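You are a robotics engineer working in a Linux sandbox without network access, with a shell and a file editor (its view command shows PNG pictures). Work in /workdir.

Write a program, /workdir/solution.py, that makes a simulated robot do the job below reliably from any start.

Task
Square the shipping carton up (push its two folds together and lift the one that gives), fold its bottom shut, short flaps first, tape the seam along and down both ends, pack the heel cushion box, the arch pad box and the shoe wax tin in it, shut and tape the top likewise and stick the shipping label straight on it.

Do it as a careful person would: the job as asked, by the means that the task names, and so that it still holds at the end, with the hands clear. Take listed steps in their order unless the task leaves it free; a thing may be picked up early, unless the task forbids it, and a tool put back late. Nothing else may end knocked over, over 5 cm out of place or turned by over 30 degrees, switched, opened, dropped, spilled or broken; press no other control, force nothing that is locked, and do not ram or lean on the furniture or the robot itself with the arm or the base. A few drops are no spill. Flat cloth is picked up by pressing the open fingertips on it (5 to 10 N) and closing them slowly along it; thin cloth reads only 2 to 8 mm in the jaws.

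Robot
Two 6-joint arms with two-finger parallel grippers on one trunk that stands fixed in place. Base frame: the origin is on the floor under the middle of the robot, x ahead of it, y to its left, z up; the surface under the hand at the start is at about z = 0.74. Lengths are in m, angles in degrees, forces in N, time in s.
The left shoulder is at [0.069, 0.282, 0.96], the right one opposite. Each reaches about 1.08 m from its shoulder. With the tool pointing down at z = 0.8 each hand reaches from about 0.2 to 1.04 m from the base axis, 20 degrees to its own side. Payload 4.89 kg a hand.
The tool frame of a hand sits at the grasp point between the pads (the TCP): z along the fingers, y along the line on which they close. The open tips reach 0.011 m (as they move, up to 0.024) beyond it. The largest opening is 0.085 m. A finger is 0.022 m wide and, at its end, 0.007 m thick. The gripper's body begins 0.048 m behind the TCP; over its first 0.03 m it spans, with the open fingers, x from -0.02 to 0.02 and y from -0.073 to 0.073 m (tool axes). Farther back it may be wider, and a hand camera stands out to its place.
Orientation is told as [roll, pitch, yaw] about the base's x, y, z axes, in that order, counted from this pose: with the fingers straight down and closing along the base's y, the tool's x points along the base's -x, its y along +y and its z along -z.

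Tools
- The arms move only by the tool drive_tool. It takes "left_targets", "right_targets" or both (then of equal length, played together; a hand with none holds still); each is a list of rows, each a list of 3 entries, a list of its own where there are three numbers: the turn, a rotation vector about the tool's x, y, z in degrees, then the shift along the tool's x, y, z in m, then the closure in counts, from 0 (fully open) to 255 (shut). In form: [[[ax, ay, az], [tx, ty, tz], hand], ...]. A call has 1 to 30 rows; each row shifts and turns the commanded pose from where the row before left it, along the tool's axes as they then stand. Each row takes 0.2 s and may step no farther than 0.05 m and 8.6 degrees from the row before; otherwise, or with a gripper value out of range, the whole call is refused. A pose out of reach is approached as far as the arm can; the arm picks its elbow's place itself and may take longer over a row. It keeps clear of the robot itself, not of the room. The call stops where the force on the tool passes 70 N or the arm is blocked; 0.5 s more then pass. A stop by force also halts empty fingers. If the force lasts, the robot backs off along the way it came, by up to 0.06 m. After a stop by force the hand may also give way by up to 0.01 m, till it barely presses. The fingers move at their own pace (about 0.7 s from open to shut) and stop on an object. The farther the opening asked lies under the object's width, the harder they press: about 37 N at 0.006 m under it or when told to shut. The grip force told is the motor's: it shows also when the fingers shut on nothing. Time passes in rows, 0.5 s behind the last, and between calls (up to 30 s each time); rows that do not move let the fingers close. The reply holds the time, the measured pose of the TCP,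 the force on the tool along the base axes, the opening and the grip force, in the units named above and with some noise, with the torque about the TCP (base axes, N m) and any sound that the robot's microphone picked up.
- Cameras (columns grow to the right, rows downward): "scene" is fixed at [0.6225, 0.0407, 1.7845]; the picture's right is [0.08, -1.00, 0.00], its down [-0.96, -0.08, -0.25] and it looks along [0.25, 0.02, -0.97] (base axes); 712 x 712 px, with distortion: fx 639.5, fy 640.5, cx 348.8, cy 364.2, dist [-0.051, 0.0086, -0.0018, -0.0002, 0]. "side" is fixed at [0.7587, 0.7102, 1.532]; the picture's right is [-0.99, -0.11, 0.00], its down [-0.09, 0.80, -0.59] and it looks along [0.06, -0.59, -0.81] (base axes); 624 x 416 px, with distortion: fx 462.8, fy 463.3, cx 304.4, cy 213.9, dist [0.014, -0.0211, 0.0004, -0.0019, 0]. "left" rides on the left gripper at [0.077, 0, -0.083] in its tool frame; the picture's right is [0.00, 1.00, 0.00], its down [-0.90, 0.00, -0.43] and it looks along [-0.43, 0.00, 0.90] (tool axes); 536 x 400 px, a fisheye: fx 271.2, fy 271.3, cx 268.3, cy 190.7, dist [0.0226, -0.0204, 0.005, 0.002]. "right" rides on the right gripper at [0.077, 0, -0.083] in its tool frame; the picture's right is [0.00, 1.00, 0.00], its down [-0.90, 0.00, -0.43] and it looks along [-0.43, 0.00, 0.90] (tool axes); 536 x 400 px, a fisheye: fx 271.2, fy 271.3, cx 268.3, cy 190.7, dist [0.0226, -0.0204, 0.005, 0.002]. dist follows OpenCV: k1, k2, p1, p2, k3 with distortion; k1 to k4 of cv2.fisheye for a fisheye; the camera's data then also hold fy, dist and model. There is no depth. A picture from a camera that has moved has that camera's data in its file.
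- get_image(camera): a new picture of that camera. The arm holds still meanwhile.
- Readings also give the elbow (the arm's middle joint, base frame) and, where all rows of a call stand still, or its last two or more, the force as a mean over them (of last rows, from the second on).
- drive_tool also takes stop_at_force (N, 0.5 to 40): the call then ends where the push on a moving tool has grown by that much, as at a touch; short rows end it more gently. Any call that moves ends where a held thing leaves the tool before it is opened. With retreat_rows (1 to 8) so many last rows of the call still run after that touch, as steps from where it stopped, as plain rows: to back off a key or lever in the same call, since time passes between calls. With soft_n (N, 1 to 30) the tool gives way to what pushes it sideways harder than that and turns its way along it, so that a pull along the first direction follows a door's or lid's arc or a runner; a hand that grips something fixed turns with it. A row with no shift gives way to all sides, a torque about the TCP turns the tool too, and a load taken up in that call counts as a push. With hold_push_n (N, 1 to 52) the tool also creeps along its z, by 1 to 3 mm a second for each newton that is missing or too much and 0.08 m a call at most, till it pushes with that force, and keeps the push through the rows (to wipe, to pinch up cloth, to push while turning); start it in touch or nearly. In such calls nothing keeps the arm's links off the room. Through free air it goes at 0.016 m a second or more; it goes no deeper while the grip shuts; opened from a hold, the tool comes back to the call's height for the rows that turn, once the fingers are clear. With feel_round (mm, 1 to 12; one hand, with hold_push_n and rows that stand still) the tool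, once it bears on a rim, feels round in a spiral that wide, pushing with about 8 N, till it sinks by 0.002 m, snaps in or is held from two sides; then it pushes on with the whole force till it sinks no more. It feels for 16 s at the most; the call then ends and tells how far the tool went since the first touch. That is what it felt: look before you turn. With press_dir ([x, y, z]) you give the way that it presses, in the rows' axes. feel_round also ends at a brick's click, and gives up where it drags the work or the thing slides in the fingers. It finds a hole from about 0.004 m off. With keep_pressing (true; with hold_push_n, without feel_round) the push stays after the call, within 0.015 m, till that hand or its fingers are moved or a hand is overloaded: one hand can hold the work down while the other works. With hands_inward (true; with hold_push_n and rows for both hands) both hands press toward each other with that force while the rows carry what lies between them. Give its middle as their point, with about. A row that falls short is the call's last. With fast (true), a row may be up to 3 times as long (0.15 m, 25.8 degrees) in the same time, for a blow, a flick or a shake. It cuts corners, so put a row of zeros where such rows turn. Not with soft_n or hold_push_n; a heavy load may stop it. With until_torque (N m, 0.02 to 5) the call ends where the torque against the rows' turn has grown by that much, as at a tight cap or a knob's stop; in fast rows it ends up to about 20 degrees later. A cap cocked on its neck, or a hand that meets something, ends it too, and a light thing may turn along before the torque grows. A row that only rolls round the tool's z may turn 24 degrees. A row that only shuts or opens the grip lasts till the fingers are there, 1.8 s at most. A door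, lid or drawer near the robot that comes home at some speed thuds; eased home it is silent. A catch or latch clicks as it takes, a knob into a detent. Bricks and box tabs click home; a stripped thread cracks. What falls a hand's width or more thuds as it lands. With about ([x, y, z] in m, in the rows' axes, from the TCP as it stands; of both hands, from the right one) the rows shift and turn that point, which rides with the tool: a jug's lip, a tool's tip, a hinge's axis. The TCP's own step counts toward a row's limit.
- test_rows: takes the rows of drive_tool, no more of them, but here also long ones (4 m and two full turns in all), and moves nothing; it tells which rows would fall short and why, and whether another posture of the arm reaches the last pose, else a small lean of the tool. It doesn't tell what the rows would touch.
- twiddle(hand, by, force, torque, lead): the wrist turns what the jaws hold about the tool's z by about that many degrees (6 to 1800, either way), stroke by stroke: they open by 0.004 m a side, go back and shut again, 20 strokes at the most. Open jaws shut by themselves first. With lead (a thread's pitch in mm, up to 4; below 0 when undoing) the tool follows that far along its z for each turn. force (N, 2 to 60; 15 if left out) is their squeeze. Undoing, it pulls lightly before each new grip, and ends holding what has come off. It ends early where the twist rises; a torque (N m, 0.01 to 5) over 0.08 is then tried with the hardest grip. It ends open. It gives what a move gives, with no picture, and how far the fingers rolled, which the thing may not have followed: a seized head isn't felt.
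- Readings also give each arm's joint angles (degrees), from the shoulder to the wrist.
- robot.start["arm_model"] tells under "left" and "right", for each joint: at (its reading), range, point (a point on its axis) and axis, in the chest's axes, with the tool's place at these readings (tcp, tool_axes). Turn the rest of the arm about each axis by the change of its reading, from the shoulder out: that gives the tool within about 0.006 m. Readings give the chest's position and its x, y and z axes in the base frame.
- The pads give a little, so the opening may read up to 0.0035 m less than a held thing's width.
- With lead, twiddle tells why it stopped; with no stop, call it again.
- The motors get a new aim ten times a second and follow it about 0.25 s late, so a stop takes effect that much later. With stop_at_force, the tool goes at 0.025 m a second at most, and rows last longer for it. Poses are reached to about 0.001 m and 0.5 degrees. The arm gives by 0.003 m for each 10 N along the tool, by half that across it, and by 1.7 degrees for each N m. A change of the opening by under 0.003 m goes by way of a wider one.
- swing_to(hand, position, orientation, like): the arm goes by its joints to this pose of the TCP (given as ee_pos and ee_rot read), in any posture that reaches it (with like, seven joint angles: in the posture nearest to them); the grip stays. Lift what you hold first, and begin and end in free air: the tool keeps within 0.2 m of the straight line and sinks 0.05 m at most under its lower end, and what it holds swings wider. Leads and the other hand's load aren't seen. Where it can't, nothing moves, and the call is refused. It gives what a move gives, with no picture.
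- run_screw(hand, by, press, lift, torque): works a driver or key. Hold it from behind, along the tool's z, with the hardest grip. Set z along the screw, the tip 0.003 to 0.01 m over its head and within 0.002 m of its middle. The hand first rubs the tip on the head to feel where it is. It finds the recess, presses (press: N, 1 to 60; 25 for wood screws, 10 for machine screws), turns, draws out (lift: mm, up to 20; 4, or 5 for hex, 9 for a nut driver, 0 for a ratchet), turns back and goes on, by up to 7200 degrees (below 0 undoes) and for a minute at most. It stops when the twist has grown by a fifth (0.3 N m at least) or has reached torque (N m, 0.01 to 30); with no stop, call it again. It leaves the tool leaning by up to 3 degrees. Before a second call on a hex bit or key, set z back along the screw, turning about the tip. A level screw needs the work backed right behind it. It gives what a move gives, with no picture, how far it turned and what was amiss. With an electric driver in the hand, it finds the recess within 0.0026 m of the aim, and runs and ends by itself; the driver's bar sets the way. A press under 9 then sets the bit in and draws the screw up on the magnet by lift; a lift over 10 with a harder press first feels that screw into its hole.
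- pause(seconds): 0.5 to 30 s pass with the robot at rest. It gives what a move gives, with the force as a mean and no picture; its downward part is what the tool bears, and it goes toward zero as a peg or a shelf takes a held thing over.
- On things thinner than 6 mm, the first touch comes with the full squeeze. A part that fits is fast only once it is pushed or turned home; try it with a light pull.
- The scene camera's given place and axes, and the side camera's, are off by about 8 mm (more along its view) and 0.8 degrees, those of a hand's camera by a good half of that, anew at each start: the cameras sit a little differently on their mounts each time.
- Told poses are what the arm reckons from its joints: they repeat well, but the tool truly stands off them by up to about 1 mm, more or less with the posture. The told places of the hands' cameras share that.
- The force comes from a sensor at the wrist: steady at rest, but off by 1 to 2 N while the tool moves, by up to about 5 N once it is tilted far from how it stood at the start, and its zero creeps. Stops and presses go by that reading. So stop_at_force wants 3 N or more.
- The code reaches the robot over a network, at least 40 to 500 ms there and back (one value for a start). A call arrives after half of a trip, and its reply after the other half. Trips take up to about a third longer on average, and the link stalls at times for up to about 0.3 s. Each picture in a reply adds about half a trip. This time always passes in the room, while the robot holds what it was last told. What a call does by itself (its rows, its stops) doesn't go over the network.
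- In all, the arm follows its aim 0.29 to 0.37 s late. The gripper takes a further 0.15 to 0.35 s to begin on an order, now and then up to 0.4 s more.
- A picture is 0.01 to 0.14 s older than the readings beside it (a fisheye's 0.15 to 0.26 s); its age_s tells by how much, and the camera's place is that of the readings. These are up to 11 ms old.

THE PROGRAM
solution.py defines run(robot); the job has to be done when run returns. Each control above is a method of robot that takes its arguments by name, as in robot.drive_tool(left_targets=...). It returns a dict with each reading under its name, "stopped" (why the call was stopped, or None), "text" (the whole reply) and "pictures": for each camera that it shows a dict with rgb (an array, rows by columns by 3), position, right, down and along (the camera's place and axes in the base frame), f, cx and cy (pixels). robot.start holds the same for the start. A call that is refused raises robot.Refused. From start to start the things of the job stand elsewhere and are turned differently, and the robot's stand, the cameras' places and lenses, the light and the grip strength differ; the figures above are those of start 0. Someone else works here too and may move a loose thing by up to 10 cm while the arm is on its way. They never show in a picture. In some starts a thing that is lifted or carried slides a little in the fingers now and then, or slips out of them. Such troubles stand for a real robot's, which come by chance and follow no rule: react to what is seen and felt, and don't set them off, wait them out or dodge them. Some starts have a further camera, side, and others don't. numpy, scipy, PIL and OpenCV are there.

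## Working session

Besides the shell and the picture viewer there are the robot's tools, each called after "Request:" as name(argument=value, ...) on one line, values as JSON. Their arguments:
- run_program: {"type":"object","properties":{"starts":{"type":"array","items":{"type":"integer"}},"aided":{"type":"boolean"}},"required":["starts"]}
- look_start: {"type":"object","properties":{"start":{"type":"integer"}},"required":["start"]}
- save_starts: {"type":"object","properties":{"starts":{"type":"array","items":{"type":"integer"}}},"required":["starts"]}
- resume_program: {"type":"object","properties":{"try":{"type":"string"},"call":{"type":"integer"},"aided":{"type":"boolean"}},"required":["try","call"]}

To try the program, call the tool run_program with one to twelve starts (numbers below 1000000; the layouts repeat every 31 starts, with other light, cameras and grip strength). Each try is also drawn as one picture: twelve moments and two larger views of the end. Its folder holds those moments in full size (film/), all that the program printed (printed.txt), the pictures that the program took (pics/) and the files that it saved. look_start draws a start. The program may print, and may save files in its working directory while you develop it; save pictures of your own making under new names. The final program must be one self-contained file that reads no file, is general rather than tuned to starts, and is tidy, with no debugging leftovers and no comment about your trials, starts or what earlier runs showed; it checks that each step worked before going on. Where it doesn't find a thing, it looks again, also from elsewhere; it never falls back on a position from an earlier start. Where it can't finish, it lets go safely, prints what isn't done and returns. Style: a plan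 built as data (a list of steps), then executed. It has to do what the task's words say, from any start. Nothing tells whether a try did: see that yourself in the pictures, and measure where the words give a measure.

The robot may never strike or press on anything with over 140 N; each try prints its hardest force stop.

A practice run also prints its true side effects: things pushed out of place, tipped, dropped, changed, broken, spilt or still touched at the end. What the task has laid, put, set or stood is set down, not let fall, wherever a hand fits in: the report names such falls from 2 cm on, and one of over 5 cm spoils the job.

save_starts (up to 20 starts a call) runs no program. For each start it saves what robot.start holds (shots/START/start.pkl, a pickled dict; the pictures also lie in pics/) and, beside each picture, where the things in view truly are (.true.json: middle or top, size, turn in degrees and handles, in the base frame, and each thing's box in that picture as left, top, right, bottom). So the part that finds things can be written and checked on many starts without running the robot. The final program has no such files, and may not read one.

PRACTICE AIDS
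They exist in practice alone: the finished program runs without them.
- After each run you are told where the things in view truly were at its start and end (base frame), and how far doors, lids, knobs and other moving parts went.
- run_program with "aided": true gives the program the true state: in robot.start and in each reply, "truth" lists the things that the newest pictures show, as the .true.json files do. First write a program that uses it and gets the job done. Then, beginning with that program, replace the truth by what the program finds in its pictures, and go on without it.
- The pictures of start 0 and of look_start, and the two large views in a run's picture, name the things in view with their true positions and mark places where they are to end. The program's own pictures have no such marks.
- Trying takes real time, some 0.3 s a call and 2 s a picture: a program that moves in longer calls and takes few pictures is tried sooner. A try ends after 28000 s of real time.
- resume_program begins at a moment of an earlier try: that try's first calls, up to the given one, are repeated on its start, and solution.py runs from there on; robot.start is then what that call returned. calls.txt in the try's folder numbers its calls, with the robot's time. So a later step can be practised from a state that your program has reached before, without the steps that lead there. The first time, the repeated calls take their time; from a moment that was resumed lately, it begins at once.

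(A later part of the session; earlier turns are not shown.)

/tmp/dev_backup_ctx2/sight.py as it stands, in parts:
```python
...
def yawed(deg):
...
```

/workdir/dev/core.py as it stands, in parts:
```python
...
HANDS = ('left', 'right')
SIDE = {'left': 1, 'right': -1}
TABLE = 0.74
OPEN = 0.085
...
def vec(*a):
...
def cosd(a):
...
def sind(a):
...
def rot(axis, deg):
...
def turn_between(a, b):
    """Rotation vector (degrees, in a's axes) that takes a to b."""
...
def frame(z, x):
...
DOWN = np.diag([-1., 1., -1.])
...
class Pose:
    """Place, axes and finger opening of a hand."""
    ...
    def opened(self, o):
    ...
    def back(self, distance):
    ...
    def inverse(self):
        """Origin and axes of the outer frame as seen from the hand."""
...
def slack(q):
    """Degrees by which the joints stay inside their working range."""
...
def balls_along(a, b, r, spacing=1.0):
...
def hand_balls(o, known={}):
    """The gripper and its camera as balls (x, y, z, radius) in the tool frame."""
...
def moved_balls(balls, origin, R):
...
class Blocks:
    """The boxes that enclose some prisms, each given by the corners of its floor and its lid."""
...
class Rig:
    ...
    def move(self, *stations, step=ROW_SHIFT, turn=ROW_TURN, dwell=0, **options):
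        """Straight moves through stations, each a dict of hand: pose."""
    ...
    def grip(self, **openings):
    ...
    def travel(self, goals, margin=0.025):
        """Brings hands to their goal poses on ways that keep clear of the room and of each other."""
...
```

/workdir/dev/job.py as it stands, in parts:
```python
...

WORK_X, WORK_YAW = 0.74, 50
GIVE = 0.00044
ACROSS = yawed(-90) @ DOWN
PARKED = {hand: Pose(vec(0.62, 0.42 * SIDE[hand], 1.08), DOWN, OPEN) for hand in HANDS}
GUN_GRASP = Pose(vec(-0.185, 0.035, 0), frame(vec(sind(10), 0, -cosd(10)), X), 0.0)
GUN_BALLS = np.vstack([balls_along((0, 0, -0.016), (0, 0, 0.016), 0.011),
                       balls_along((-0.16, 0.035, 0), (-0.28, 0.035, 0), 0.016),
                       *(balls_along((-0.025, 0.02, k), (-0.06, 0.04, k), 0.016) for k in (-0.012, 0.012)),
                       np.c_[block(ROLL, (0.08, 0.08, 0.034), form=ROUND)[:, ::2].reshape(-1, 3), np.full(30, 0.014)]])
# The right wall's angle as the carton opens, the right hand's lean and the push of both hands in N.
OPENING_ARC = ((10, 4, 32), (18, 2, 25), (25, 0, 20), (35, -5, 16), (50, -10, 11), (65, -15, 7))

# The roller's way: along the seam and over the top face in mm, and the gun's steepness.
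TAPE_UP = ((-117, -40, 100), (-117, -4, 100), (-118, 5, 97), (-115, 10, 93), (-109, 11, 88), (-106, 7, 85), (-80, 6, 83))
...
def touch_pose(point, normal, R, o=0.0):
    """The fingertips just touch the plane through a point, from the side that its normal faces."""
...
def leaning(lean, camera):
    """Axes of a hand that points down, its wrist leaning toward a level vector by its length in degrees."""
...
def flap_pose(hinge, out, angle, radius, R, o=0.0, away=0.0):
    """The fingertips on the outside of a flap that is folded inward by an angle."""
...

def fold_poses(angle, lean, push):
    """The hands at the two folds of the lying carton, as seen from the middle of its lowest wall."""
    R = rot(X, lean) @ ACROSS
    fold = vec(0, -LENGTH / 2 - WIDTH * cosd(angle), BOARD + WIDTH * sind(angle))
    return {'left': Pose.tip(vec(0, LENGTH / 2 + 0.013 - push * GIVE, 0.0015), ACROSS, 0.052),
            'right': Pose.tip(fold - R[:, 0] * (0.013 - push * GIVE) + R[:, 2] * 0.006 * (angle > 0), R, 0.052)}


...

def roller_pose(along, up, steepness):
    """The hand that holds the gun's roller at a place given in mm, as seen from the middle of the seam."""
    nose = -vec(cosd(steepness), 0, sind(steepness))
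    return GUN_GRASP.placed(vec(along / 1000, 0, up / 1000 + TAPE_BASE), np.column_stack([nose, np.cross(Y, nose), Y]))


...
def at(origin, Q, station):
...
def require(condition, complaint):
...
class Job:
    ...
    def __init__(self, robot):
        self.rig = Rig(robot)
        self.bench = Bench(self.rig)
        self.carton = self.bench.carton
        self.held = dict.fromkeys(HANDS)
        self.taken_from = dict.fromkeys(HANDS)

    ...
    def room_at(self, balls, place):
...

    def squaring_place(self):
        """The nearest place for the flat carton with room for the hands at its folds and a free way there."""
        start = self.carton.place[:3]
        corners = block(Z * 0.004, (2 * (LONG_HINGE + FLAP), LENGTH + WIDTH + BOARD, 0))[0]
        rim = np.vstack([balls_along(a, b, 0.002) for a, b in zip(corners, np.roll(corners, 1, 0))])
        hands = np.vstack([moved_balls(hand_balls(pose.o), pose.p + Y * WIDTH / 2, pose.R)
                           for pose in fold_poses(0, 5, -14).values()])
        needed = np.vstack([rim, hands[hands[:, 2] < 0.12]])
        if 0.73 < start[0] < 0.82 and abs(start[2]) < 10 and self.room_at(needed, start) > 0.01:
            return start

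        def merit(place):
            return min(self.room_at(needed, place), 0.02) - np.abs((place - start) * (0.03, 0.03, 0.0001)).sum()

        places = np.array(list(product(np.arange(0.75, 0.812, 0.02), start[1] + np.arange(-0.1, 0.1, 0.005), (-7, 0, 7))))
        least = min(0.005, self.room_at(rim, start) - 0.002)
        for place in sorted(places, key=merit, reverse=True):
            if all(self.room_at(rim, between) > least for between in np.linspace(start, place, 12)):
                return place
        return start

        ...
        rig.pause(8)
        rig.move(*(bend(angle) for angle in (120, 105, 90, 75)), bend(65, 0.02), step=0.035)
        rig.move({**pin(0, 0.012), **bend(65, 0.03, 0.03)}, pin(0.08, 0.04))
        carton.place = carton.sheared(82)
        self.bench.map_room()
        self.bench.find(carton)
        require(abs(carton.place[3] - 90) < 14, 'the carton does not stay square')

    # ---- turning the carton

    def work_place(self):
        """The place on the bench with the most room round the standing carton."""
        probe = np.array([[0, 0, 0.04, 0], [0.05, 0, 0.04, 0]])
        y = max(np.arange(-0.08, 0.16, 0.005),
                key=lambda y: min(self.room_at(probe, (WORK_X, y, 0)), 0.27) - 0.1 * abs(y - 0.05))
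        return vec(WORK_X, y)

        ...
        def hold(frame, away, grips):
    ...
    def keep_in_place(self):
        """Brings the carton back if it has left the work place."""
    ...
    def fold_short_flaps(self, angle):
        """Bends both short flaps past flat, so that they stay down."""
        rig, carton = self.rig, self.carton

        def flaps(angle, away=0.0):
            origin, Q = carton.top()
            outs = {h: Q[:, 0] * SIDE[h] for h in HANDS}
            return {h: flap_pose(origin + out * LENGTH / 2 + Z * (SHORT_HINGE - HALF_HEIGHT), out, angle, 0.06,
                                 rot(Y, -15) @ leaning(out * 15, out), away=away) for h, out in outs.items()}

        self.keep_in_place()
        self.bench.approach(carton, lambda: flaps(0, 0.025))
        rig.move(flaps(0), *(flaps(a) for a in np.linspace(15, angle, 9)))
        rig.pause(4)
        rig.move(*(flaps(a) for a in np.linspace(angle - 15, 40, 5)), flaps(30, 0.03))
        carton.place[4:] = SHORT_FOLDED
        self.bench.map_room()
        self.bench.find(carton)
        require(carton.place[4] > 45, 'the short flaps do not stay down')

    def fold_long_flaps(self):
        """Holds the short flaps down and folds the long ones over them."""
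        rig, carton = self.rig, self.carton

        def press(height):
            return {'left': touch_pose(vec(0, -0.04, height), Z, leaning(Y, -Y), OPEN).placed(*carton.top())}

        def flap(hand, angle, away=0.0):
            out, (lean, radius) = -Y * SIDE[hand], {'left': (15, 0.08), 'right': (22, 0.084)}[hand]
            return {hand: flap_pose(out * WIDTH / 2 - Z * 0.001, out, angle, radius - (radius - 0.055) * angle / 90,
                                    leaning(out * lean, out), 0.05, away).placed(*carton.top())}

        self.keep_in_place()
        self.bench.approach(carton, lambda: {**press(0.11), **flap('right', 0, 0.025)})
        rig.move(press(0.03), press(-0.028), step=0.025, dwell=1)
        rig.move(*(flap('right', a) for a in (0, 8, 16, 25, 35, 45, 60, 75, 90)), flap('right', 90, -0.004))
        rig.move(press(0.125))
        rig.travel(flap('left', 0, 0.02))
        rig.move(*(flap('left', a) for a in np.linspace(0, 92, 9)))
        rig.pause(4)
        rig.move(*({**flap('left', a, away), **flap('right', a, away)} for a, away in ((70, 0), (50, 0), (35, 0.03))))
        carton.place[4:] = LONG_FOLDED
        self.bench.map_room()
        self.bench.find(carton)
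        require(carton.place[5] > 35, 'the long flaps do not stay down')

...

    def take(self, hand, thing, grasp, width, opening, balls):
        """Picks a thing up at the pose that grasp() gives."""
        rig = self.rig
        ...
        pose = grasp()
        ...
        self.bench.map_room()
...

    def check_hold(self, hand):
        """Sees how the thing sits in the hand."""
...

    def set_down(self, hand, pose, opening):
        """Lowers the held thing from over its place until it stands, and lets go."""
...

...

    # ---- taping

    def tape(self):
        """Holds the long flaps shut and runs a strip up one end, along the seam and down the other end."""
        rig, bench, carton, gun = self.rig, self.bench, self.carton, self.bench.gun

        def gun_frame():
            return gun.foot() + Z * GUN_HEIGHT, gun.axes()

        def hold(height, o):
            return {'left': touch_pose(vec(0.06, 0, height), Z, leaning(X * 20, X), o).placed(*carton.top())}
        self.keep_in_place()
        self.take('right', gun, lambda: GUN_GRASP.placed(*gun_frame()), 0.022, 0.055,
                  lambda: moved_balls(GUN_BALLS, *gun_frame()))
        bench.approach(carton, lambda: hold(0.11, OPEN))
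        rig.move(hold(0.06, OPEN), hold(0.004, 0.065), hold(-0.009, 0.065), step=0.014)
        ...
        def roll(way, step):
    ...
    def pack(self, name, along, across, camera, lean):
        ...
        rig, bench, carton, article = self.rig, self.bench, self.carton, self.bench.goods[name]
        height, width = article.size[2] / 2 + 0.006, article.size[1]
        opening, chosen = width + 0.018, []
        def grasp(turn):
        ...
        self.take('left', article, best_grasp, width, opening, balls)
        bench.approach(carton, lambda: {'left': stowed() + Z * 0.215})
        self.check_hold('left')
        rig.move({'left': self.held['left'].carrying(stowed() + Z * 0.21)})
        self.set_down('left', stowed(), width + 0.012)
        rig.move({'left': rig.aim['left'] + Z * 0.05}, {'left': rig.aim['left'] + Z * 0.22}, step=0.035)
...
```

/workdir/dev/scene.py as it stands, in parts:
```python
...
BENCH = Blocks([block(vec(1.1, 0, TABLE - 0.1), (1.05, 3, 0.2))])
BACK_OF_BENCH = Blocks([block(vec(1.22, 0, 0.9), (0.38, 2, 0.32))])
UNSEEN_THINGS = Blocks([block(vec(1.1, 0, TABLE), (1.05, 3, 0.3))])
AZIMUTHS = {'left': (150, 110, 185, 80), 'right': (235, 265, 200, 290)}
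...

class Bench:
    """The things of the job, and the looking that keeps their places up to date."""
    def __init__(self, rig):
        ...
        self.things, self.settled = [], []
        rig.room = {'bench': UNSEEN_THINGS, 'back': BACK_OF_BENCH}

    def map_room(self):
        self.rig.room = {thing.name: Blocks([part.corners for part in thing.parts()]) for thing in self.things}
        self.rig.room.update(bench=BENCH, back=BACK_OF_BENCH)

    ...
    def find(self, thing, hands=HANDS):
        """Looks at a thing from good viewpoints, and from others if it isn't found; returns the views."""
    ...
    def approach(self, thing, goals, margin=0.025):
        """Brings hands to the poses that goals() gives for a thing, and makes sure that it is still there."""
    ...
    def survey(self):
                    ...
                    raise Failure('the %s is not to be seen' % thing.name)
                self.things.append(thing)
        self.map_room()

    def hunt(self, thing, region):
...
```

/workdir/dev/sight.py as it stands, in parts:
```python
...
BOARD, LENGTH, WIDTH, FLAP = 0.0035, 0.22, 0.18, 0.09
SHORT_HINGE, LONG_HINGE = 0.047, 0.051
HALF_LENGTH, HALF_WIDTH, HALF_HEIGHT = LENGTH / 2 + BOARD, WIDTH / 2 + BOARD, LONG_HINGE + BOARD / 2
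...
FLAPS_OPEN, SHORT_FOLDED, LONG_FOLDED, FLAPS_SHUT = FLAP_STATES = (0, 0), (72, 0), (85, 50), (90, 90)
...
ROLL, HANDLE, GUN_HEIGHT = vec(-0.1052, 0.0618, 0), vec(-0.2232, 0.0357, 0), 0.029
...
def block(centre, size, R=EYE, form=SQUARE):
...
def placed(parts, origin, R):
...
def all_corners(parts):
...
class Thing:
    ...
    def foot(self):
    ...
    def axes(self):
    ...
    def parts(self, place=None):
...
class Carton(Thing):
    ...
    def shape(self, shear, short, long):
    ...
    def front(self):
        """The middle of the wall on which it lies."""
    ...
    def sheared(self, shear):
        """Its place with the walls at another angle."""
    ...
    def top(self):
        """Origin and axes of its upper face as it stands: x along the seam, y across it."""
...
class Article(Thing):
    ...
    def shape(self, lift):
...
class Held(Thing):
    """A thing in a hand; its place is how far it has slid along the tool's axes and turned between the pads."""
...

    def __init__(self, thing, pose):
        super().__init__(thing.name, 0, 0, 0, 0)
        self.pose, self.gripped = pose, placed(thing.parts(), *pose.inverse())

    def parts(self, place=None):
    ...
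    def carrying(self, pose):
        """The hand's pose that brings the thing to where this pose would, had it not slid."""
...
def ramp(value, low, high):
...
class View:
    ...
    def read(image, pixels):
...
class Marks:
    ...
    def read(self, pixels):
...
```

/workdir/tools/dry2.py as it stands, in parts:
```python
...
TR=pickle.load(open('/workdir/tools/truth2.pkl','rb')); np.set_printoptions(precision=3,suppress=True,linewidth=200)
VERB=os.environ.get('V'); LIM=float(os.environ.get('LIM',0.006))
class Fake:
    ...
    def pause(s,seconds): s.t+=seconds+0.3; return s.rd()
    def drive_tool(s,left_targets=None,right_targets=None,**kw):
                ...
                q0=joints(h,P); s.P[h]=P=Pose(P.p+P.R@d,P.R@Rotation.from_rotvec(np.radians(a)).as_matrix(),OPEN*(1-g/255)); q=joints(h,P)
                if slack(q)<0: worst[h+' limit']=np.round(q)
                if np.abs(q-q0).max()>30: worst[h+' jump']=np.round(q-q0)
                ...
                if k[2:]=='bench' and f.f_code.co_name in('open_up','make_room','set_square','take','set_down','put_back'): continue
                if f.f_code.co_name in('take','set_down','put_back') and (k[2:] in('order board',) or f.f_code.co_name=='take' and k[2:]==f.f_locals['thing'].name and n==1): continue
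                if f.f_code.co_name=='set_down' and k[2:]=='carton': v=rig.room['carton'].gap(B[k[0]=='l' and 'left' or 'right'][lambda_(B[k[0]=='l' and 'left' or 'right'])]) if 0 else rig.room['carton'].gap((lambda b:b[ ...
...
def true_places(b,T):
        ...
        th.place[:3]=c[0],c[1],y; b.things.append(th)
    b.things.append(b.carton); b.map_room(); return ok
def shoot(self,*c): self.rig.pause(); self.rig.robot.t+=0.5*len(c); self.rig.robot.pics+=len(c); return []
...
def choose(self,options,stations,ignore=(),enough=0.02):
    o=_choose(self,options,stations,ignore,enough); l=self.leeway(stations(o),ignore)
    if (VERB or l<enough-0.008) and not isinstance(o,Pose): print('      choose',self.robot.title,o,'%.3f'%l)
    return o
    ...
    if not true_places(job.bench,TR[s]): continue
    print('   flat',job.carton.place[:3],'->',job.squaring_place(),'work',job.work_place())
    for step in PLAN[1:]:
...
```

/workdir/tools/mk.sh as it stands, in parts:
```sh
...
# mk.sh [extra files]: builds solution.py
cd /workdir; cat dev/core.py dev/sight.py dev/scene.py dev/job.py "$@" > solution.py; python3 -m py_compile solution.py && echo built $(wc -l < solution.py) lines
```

View /workdir/v/a.png

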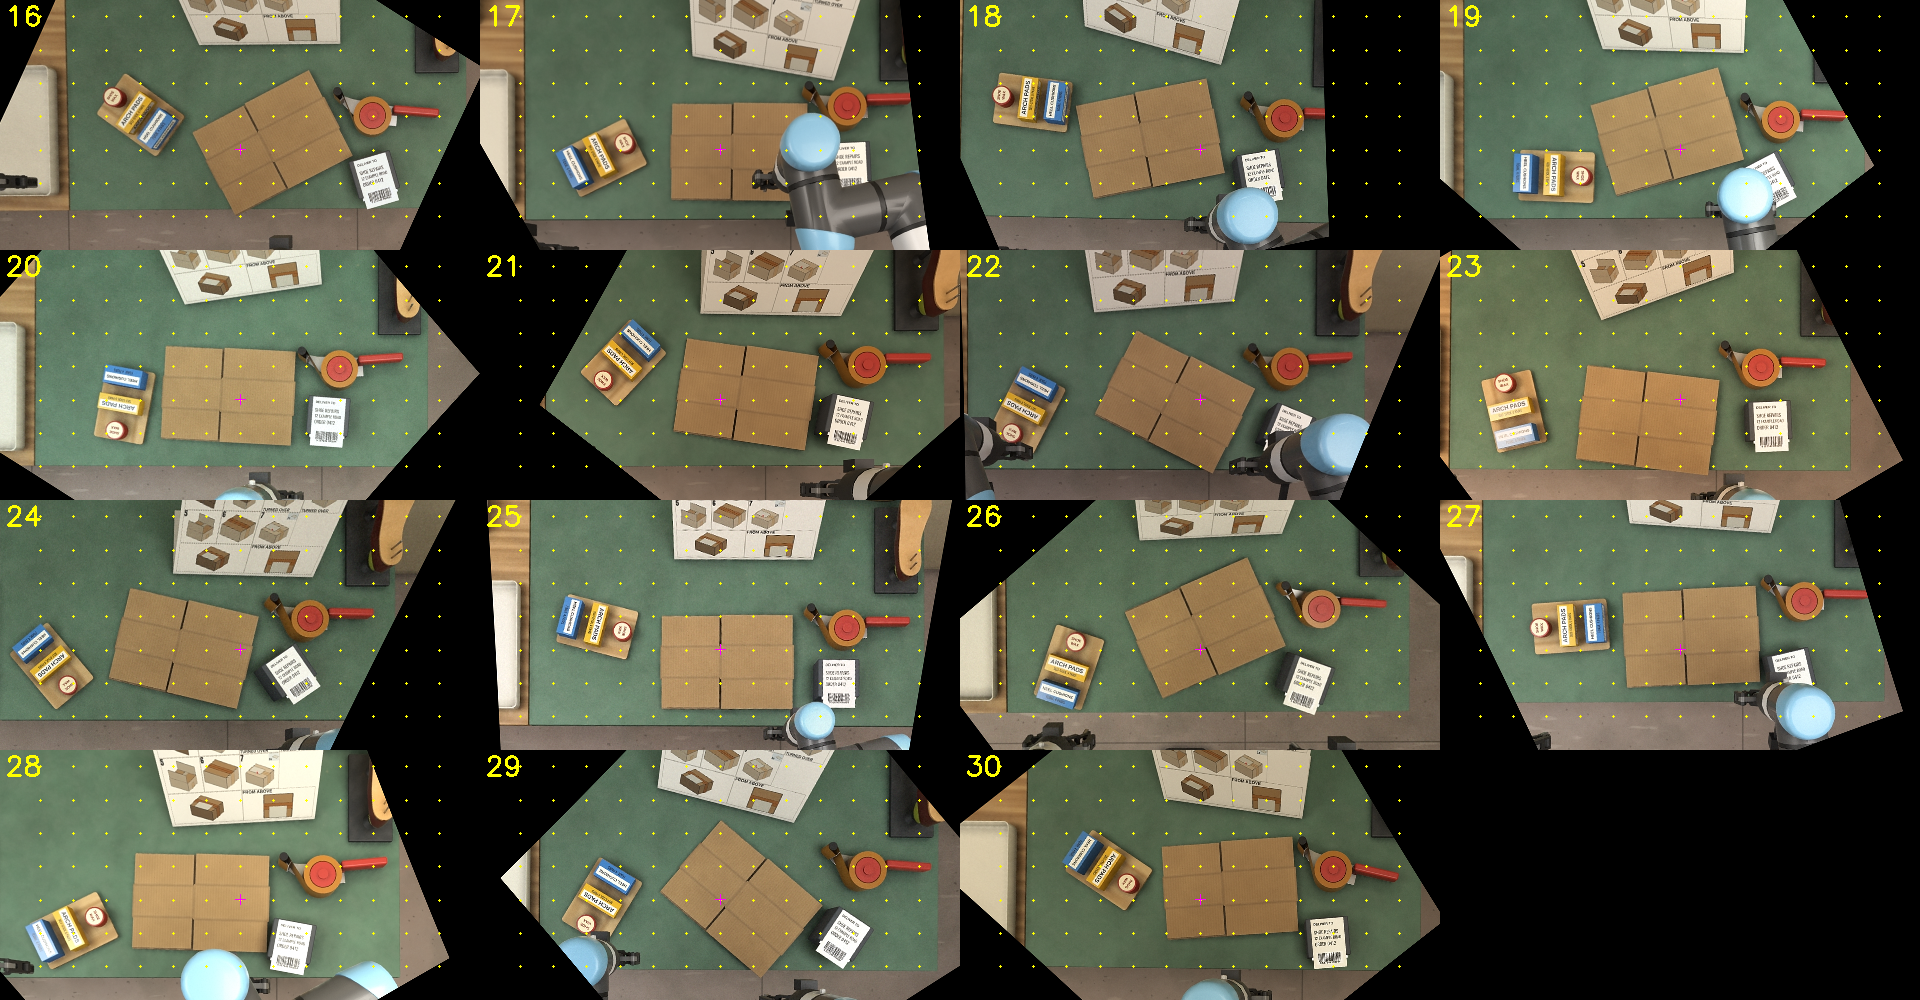

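```bash
cd /workdir && python3 - <<'E'
s=open('dev/job.py').read()
def rep(a,b,n=1):
    global s
    assert s.count(a)>=1,a
    s=s.replace(a,b)
def between(a,b,new):
    global s
    i=s.index(a); j=s.index(b,i); s=s[:i]+new+s[j:]
rep("WORK_X, WORK_YAW = 0.74, 50","WORK_X, WORK_YAW = 0.735, 50")
rep("GUN_GRASP = Pose(vec(-0.185, 0.035, 0), frame(vec(sind(10), 0, -cosd(10)), X), 0.0)","GUN_GRASP = Pose(vec(-0.185, 0.035, 0), frame(vec(sind(10), 0, -cosd(10)), X), 0.0)")
between("def fold_poses(","def roller_pose(",'''def fold_poses(angle, lean, push, pitch=0):
    """The hands at the two folds of the lying carton, as seen from the middle of its lowest wall."""
    R = rot(X, lean) @ rot(Y, -pitch) @ ACROSS
    fold = vec(0, -LENGTH / 2 - WIDTH * cosd(angle), BOARD + WIDTH * sind(angle))
    overlap = 0.006 * (angle > 0) + 0.026 * sind(pitch)
    return {'left': Pose.tip(vec(0, LENGTH / 2 + 0.013 - push * GIVE, 0.0015), ACROSS, 0.052),
            'right': Pose.tip(fold - R[:, 0] * (0.013 - push * GIVE) + R[:, 2] * overlap, R, 0.052)}


def bending_pose(angle, pitch, away=0.0):
    """The right fingertips against the right wall of the lying carton."""
    along, out = vec(0, -cosd(angle), sind(angle)), vec(0, -sind(angle), -cosd(angle))
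    tip = along * WIDTH - Y * 0.014 - Z * 0.02 if angle < 90 else along * 0.16 + out * 0.003 - Y * 0.011
    return Pose.tip(vec(0, -LENGTH / 2 - away, 0.003) + tip, rot(Y, -pitch) @ ACROSS)


''')
between("    def squaring_place(self):","    # ---- turning the carton",'''    def sliding_way(self):
        """Places through which the flat carton slides to where the hands have room at its folds; none if they have."""
        start = self.carton.place[:3]
        corners = block(Z * 0.004, (2 * (LONG_HINGE + FLAP), LENGTH + WIDTH + BOARD, 0))[0]
        rim = np.vstack([balls_along(a, b, 0.002) for a, b in zip(corners, np.roll(corners, 1, 0))])
        hands = np.vstack([moved_balls(hand_balls(pose.o), pose.p + Y * WIDTH / 2, pose.R)
                           for pose in fold_poses(*BESIDE_FOLDS).values()])
        needed = np.vstack([rim, hands[hands[:, 2] < 0.12]])
        if 0.735 < start[0] < 0.81 and abs(start[2]) < 10 and self.room_at(needed, start) > 0.008:
            return []

        def merit(place):
            return (min(self.room_at(needed, place), 0.018) - 0.05 * abs(place[0] - 0.75) - 0.0002 * abs(place[2])
                    - 0.02 * abs(place[1] - 0.04))

        goal = vec(*max(product(np.arange(0.75, 0.812, 0.015), start[1] + np.arange(-0.1, 0.1, 0.004), (-7, 0, 7)), key=merit))
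        nudges = np.array(list(product((0, -0.004, 0.004, -0.008, 0.008), (0, -0.004, 0.004, -0.008, 0.008), [0])))
        way = [start]
        for left in range(max(4, int(abs(goal[2] - start[2]) / 3)) + 2, 1, -1):
            ahead = way[-1] + (goal - way[-1]) / left
            way.append(ahead + max(nudges, key=lambda n: min(self.room_at(rim, ahead + n), 0.008) - 0.1 * np.abs(n).sum()))
        return way[1:] + [goal]

    def make_room(self):
        """Slides the flat carton, under the fingertips, to where both folds can be reached."""
        rig, carton, way = self.rig, self.carton, self.sliding_way()

        def press(place, height, spots):
            return at(vec(place[0], place[1], TABLE + height), yawed(place[2]),
                      {h: Pose.tip(vec(-spots[1], spots[0] * SIDE[h], 0), ACROSS, 0.052) for h in HANDS})

        if not way:
            return
        spots = rig.choose([(0.15, 0), (0.15, 0.05), (0.15, 0.09), (0.12, 0.09), (0.1, 0.1)],
                           lambda spots: [press(place, 0.1, spots) for place in (carton.place, way[-1])])
        self.bench.approach(carton, lambda: press(carton.place, 0.1, spots))
        way = self.sliding_way() or way[-1:]
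        rig.move(press(carton.place, 0.025, spots))
        rig.move(*(press(place, 0.004, spots) for place in (carton.place, *way)), step=0.01, turn=3)
        rig.move(press(way[-1], 0.02, spots), press(way[-1], 0.1, spots))
        carton.place[:3] = way[-1]
        self.bench.find(carton)
        require(np.abs((carton.place[:3] - way[-1]) * (1, 1, 0.002)).max() < 0.006, 'the carton did not slide along')

    def open_up(self):
        """Pushes the two folds together and lifts the one that gives."""
        rig, carton = self.rig, self.carton

        def folds(angle, lean, push, pitch=0, shifted=0.0, up=0.0):
            origin = carton.front() + carton.axes() @ vec(0, -OPENING_SHIFT * shifted, up)
            return at(origin, carton.axes(), fold_poses(angle, lean, push, pitch))

        def arc(pitch):
            return [folds(*way, pitch * ramp(way[0], 18, 50), ramp(way[0], 25, 50)) for way in OPENING_ARC]

        self.bench.approach(carton, lambda: folds(*BESIDE_FOLDS, up=0.11))
        pitch = rig.choose((0, 10, 20, 30), arc, ['carton', 'bench', 'order board'], enough=0.012)
        rig.move(folds(*BESIDE_FOLDS, up=0.02))
        lifted = folds(0, 4, 10)
        lifted['right'] += carton.axes() @ vec(0, 0.001, 0.03)
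        rig.move(folds(*BESIDE_FOLDS), folds(0, 4, 9), lifted, step=0.007)
        rig.move(arc(pitch)[0], step=0.003, dwell=2)
        rig.move(*arc(pitch)[1:], step=0.012)
        rig.pause(3)
        rig.move(folds(50, -10, 0, pitch, 1), folds(35, -5, -10, pitch, 1), folds(28, 0, -20, pitch, 1, 0.03), step=0.02)
        carton.place[:2] -= OPENING_SHIFT * carton.axes()[:2, 1]
        carton.place, carton.opened = carton.sheared(35), True
        self.bench.map_room()
        self.bench.find(carton)
        require(carton.place[3] > 22, 'the carton did not open')

    def set_square(self):
        """Holds the carton by a flap and bends its walls past square, so that they spring back to it."""
        rig, carton = self.rig, self.carton
        R = rot(Y, -55) @ DOWN

        def pin(back, up):
            return at(carton.front(), carton.axes(), {'left': touch_pose(vec(-0.105 - back, -0.015, BOARD + up), Z, R)})

        def bend(angle, pitch, away=0.0, up=0.0):
            return at(carton.front() + Z * up, carton.axes(), {'right': bending_pose(angle, pitch, away)})

        pitch = rig.choose((15, 25, 35), lambda pitch: [{**pin(0, 0.02), **bend(a, pitch)} for a in (60, 90, 131)], ['carton'])
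        self.bench.approach(carton, lambda: {**pin(0.08, 0.04), **bend(carton.place[3], pitch, 0.02, 0.07)}, margin=0.02)
        start = carton.place[3]
        rig.move({**pin(0.035, 0.012), **bend(start, pitch, 0.02, 0.03)}, {**pin(0, 0.008), **bend(start, pitch, 0.012)},
                 step=0.03)
        rig.move(pin(0, -0.0045), step=0.005, dwell=1)
        rig.move(*(bend(angle, pitch) for angle in np.linspace(start, 131, 10)), step=0.035)
        rig.pause(8)
        rig.move(*(bend(angle, pitch) for angle in (120, 105, 90, 75)), bend(65, pitch, 0.02), step=0.035)
        rig.move({**pin(0, 0.012), **bend(65, pitch, 0.03, 0.03)}, pin(0.08, 0.04))
        carton.place = carton.sheared(82)
        self.bench.map_room()
        self.bench.find(carton)
        require(abs(carton.place[3] - 90) < 14, 'the carton does not stay square')

''')
rep("""(65, -15, 7))
""","""(65, -15, 7))
BESIDE_FOLDS, OPENING_SHIFT = (0, 4, -7), 0.025
""")
rep("min(self.room_at(probe, (WORK_X, y, 0)), 0.27) - 0.1 * abs(y - 0.05))","min(self.room_at(probe, (WORK_X, y, 0)), 0.225) - 0.1 * abs(y - 0.04))")
between("        def flaps(angle, away=0.0):","        carton.place[4:] = SHORT_FOLDED",'''        def flap(hand, pitch, angle, away=0.0):
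            origin, Q = carton.top()
            out = Q[:, 0] * SIDE[hand]
            return flap_pose(origin + out * LENGTH / 2 + Z * (SHORT_HINGE - HALF_HEIGHT), out, angle, 0.06,
                             rot(Y, -pitch) @ leaning(out * 15, out), away=away)

        def flaps(angle, away=0.0):
            return {hand: flap(hand, pitch, angle, away) for hand, pitch in pitches.items()}

        self.keep_in_place()
        pitches = {h: rig.choose((15, 22, 30), lambda pitch: [{h: flap(h, pitch, a, 0.025)} for a in (0, 40, 80)], ['carton'])
                   for h in HANDS}
        self.bench.approach(carton, lambda: flaps(0, 0.025))
        rig.move(flaps(0), *(flaps(a) for a in np.linspace(15, angle, 9)))
        rig.pause(4)
        rig.move(*(flaps(a) for a in np.linspace(angle - 15, 40, 5)), flaps(30, 0.03))
''')
between("        def press(height):\n            return {'left': touch_pose(vec(0, -0.04","        rig.move(press(0.03), press(-0.028)",'''        def press(height):
            R = leaning(Y * (1 + 12 * ramp(height, 0.03, 0.11)), -Y)
            return {'left': touch_pose(vec(0, -0.04 + 0.02 * ramp(height, 0.03, 0.11), height), Z, R, OPEN).placed(*carton.top())}

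        def flap(hand, angle, away=0.0, lean=None):
            out, radius = -Y * SIDE[hand], {'left': 0.08, 'right': 0.084}[hand]
            R = leaning(leans[hand] if lean is None else lean, out)
            pose = flap_pose(out * WIDTH / 2 - Z * 0.001, out, angle, radius - (radius - 0.055) * angle / 90, R, 0.05, away)
            return {hand: pose.placed(*carton.top())}

        self.keep_in_place()
        leans = {'right': Y * 22, 'left': rig.choose([vec(along, -15, 0) for along in (0, 10, 20, 30)],
                                                     lambda lean: [flap('left', a, 0.02, lean) for a in (0, 45, 90)], ['carton'])}
        self.bench.approach(carton, lambda: {**press(0.11), **flap('right', 0, 0.025)})
''')
between("    def take(self, hand","    def check_hold(",'''    def take(self, hand, thing, grasps, width, balls):
        """Picks a thing up by one of its grasps; where reach is short, the hand leans and the thing tilts into it."""
        rig, opening, chosen = self.rig, width + min(0.033, 0.07 - width), []

        def reach(grasp, roll):
            pose = grasp.placed(thing.foot(), thing.axes())
            return Pose(pose.p, pose.R @ rot(X, roll), opening)

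        def hover():
            options = [(grasp, roll) for roll in (0, -5, 5, -10, 10) for grasp in grasps]
            chosen[:] = rig.choose(options, lambda option: [{hand: reach(*option).back(d)} for d in (0, 0.08)],
                                   [thing.name, 'order board', 'bench'], enough=0.006)
            return {hand: reach(*chosen).back(0.08)}

        self.bench.approach(thing, hover)
        pose = reach(*chosen)
        rig.move({hand: pose.back(0.05)}, {hand: pose}, step=0.02)
        rig.grip(**{hand: 0.0})
        require(abs(rig.opening(hand) - width) < 0.007, 'the %s is not in the fingers' % thing.name)
        self.held[hand], self.taken_at[hand] = Held(thing, chosen[0]), pose
        rig.load[hand] = moved_balls(balls, *chosen[0].inverse())
        self.bench.things.remove(thing)
        self.bench.map_room()
        rig.move({hand: rig.aim[hand] + Z * 0.015}, {hand: rig.aim[hand] + vec(-0.01, 0, 0.07)}, step=0.025)

''')
between("    def set_down(","    # ---- taping",'''    def set_down(self, hand, pose):
        """Lowers the held thing from over its place until it stands, and opens the fingers as the pose says."""
        rig, held = self.rig, self.held[hand]
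        shut = held.carrying(pose).opened(0.0)
        rig.move({hand: shut + Z * 0.012}, step=0.025, dwell=1)
        rig.move({hand: shut - Z * 0.008}, step=0.004, stop_at_force=3.5)
        self.held[hand] = rig.load[hand] = None
        rig.grip(**{hand: pose.o})
        self.bench.things.append(held.thing)

    def put_back(self, hand):
        rig, pose, other = self.rig, self.taken_at[hand], HANDS[hand == 'left']
        rig.travel({other: PARKED[other], hand: pose.opened(0.0) + vec(-0.01, 0, 0.06)})
        self.check_hold(hand)
        self.set_down(hand, pose)
        rig.move({hand: rig.aim[hand].back(0.08)})
        self.bench.map_room()

''')
rep("self.taken_from = dict.fromkeys(HANDS)","self.taken_at = dict.fromkeys(HANDS)")
between("        def gun_frame():","        def hold(height, o):","")
between("        self.take('right', gun, lambda","        bench.approach(carton, lambda: hold(0.11","""        self.take('right', bench.gun, [GUN_GRASP + Z * GUN_HEIGHT], 0.022, GUN_BALLS + (0, 0, GUN_HEIGHT, 0))
""")
rep("rig, bench, carton, gun = self.rig, self.bench, self.carton, self.bench.gun","rig, bench, carton = self.rig, self.bench, self.carton")
between("        height, width = article.size[2] / 2","        bench.approach(carton, lambda: {'left': stowed() + Z * 0.215})",'''        width, grasp = article.size[1], Pose(Z * 0.028, leaning(-Y * lean, Y * camera), 0.0)
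        turns = range(0, 360, 15) if isinstance(article, Tin) else (90, 270)
        corners = all_corners(article.shape(article.place[3]))

        def stowed():
            return (grasp + vec(along, across, 2 * BOARD)).placed(carton.foot(), carton.top()[1])

        self.keep_in_place()
        grasps = sorted((grasp.placed(Z * article.place[3], yawed(turn)) for turn in turns),
                        key=lambda option: np.linalg.norm(turn_between(article.axes() @ option.R, stowed().R)))
        self.take('left', article, grasps, width, np.c_[corners, np.full(len(corners), 0.002)])
''')
rep("self.set_down('left', stowed(), width + 0.012)","self.set_down('left', stowed().opened(width + 0.012))")
open('dev/job.py','w').write(s)

s=open('dev/sight.py').read()
rep('''    def __init__(self, thing, pose):
        super().__init__(thing.name, 0, 0, 0, 0)
        self.pose, self.gripped = pose, placed(thing.parts(), *pose.inverse())
''','''    def __init__(self, thing, grasp):
        super().__init__(thing.name, 0, 0, 0, 0)
        self.thing, self.pose, self.gripped = thing, grasp, placed(thing.shape(*thing.place[3:]), *grasp.inverse())
''')
open('dev/sight.py','w').write(s)
s=open('dev/scene.py').read()
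rep("""BACK_OF_BENCH = Blocks([block(vec(1.22, 0, 0.9), (0.38, 2, 0.32))])
""","")
rep("rig.room = {'bench': UNSEEN_THINGS, 'back': BACK_OF_BENCH}","self.back = back_of_bench(1.02, 1.0)\n        rig.room = {'bench': UNSEEN_THINGS, 'back': self.back}")
rep("back=BACK_OF_BENCH","back=self.back")
rep('''class Bench:''','''def back_of_bench(x, y):
    """What the arms keep out of: the instruction card and the stand, behind x and to the right of y."""
    return Blocks([block(vec(x + 0.2, y - 1, 0.9), (0.4, 2, 0.32)), block(vec(1.35, 0, 0.9), (0.4, 3, 0.32))])


class Bench:''')
rep("""                self.things.append(thing)
        self.map_room()""","""                self.things.append(thing)
        self.back = back_of_bench(max(1.02, self.gun.place[0] + 0.07), carton.place[1] + 0.27)
        self.map_room()""")
open('dev/scene.py','w').write(s)
s=open('tools/dry2.py').read()
rep("b.things.append(b.carton); b.map_room()","b.things.append(b.carton); b.back=back_of_bench(max(1.02,b.gun.place[0]+0.07),b.carton.place[1]+0.27); b.map_room()")
rep("job.squaring_place()","job.sliding_way()[-1:]")
rep("LIM=float(os.environ.get('LIM',0.006))","LIM=float(os.environ.get('LIM',0.003))")
rep("if slack(q)<0:","if slack(q)<-2:")
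rep("and k[2:]==f.f_locals['thing'].name and n==1)","and k[2:]==f.f_locals['thing'].name and (n==1 or k[2]=='s'))")
rep("if (VERB or l<enough-0.008) and not isinstance(o,Pose):","if (VERB or l<min(enough-0.004,0.008)) and not isinstance(o,Pose) and not(isinstance(o,tuple) and isinstance(o[0],Pose)):")
open('tools/dry2.py','w').write(s)
E
cat > tools/dryall.sh <<'E'
#!/bin/bash
cd /workdir; export OMP_NUM_THREADS=1 OPENBLAS_NUM_THREADS=1
python3 tools/dry2.py $(seq 0 15) > /tmp/d1.txt 2>&1 & python3 tools/dry2.py $(seq 16 30) > /tmp/d2.txt 2>&1; wait
cat /tmp/d1.txt /tmp/d2.txt | awk '/== start/{h=$3;next} /^   flat/{f=$0;next} /^   calls/{next} {if(h!=""){print "== " h f; h=""} print}' | cut -c1-190
E
chmod +x tools/dryall.sh; tools/dryall.sh
```

```text
== 3   flat [ 0.788 -0.07   0.   ] -> [] work [ 0.735 -0.07 ]
   FAIL stick the label on a pose is out of reach for the left hand [('label', 1557), ('travel', 349)]
== 6   flat [ 0.788 -0.07   0.   ] -> [array([ 0.765, -0.074,  0.   ])] work [ 0.735 -0.07 ]
   FAIL stick the label on a pose is out of reach for the left hand [('label', 1557), ('travel', 349)]
== 9   flat [ 0.745 -0.094 -6.   ] -> [array([ 0.765, -0.058,  0.   ])] work [ 0.735 -0.06 ]
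   FAIL stick the label on a pose is out of reach for the left hand [('label', 1557), ('travel', 349)]
== 10   flat [ 0.76  -0.045  3.   ] -> [array([ 0.75 , -0.061,  0.   ])] work [ 0.735 -0.04 ]
   !! stick the label on | label 1557 travel {'left limit': array([ 26.,  71.,   9.,  71.,  84., 165.])}
== 13   flat [ 0.832 -0.089  1.   ] -> [array([ 0.81 , -0.069,  7.   ])] work [ 0.735 -0.07 ]
   FAIL stick the label on a pose is out of reach for the left hand [('label', 1557), ('travel', 349)]
== 19   flat [ 0.853  0.022 16.   ] -> [array([0.81, 0.01, 0.  ])] work [0.735 0.025]
   !! push the folds together and lift one | open_up 1212  {'l-order board': -0.002}
== 24   flat [  0.814   0.172 -13.   ] -> [array([0.795, 0.216, 0.   ])] work [0.735 0.155]
   !! turn its top seam to the gun | carry 1287 travel {'r-carton': -0.0029}
== 30   flat [ 0.838 -0.093  4.   ] -> [array([ 0.765, -0.069, -7.   ])] work [ 0.735 -0.06 ]
   FAIL stick the label on a pose is out of reach for the right hand [('label', 1546), ('approach', 996), ('travel', 349)]
```

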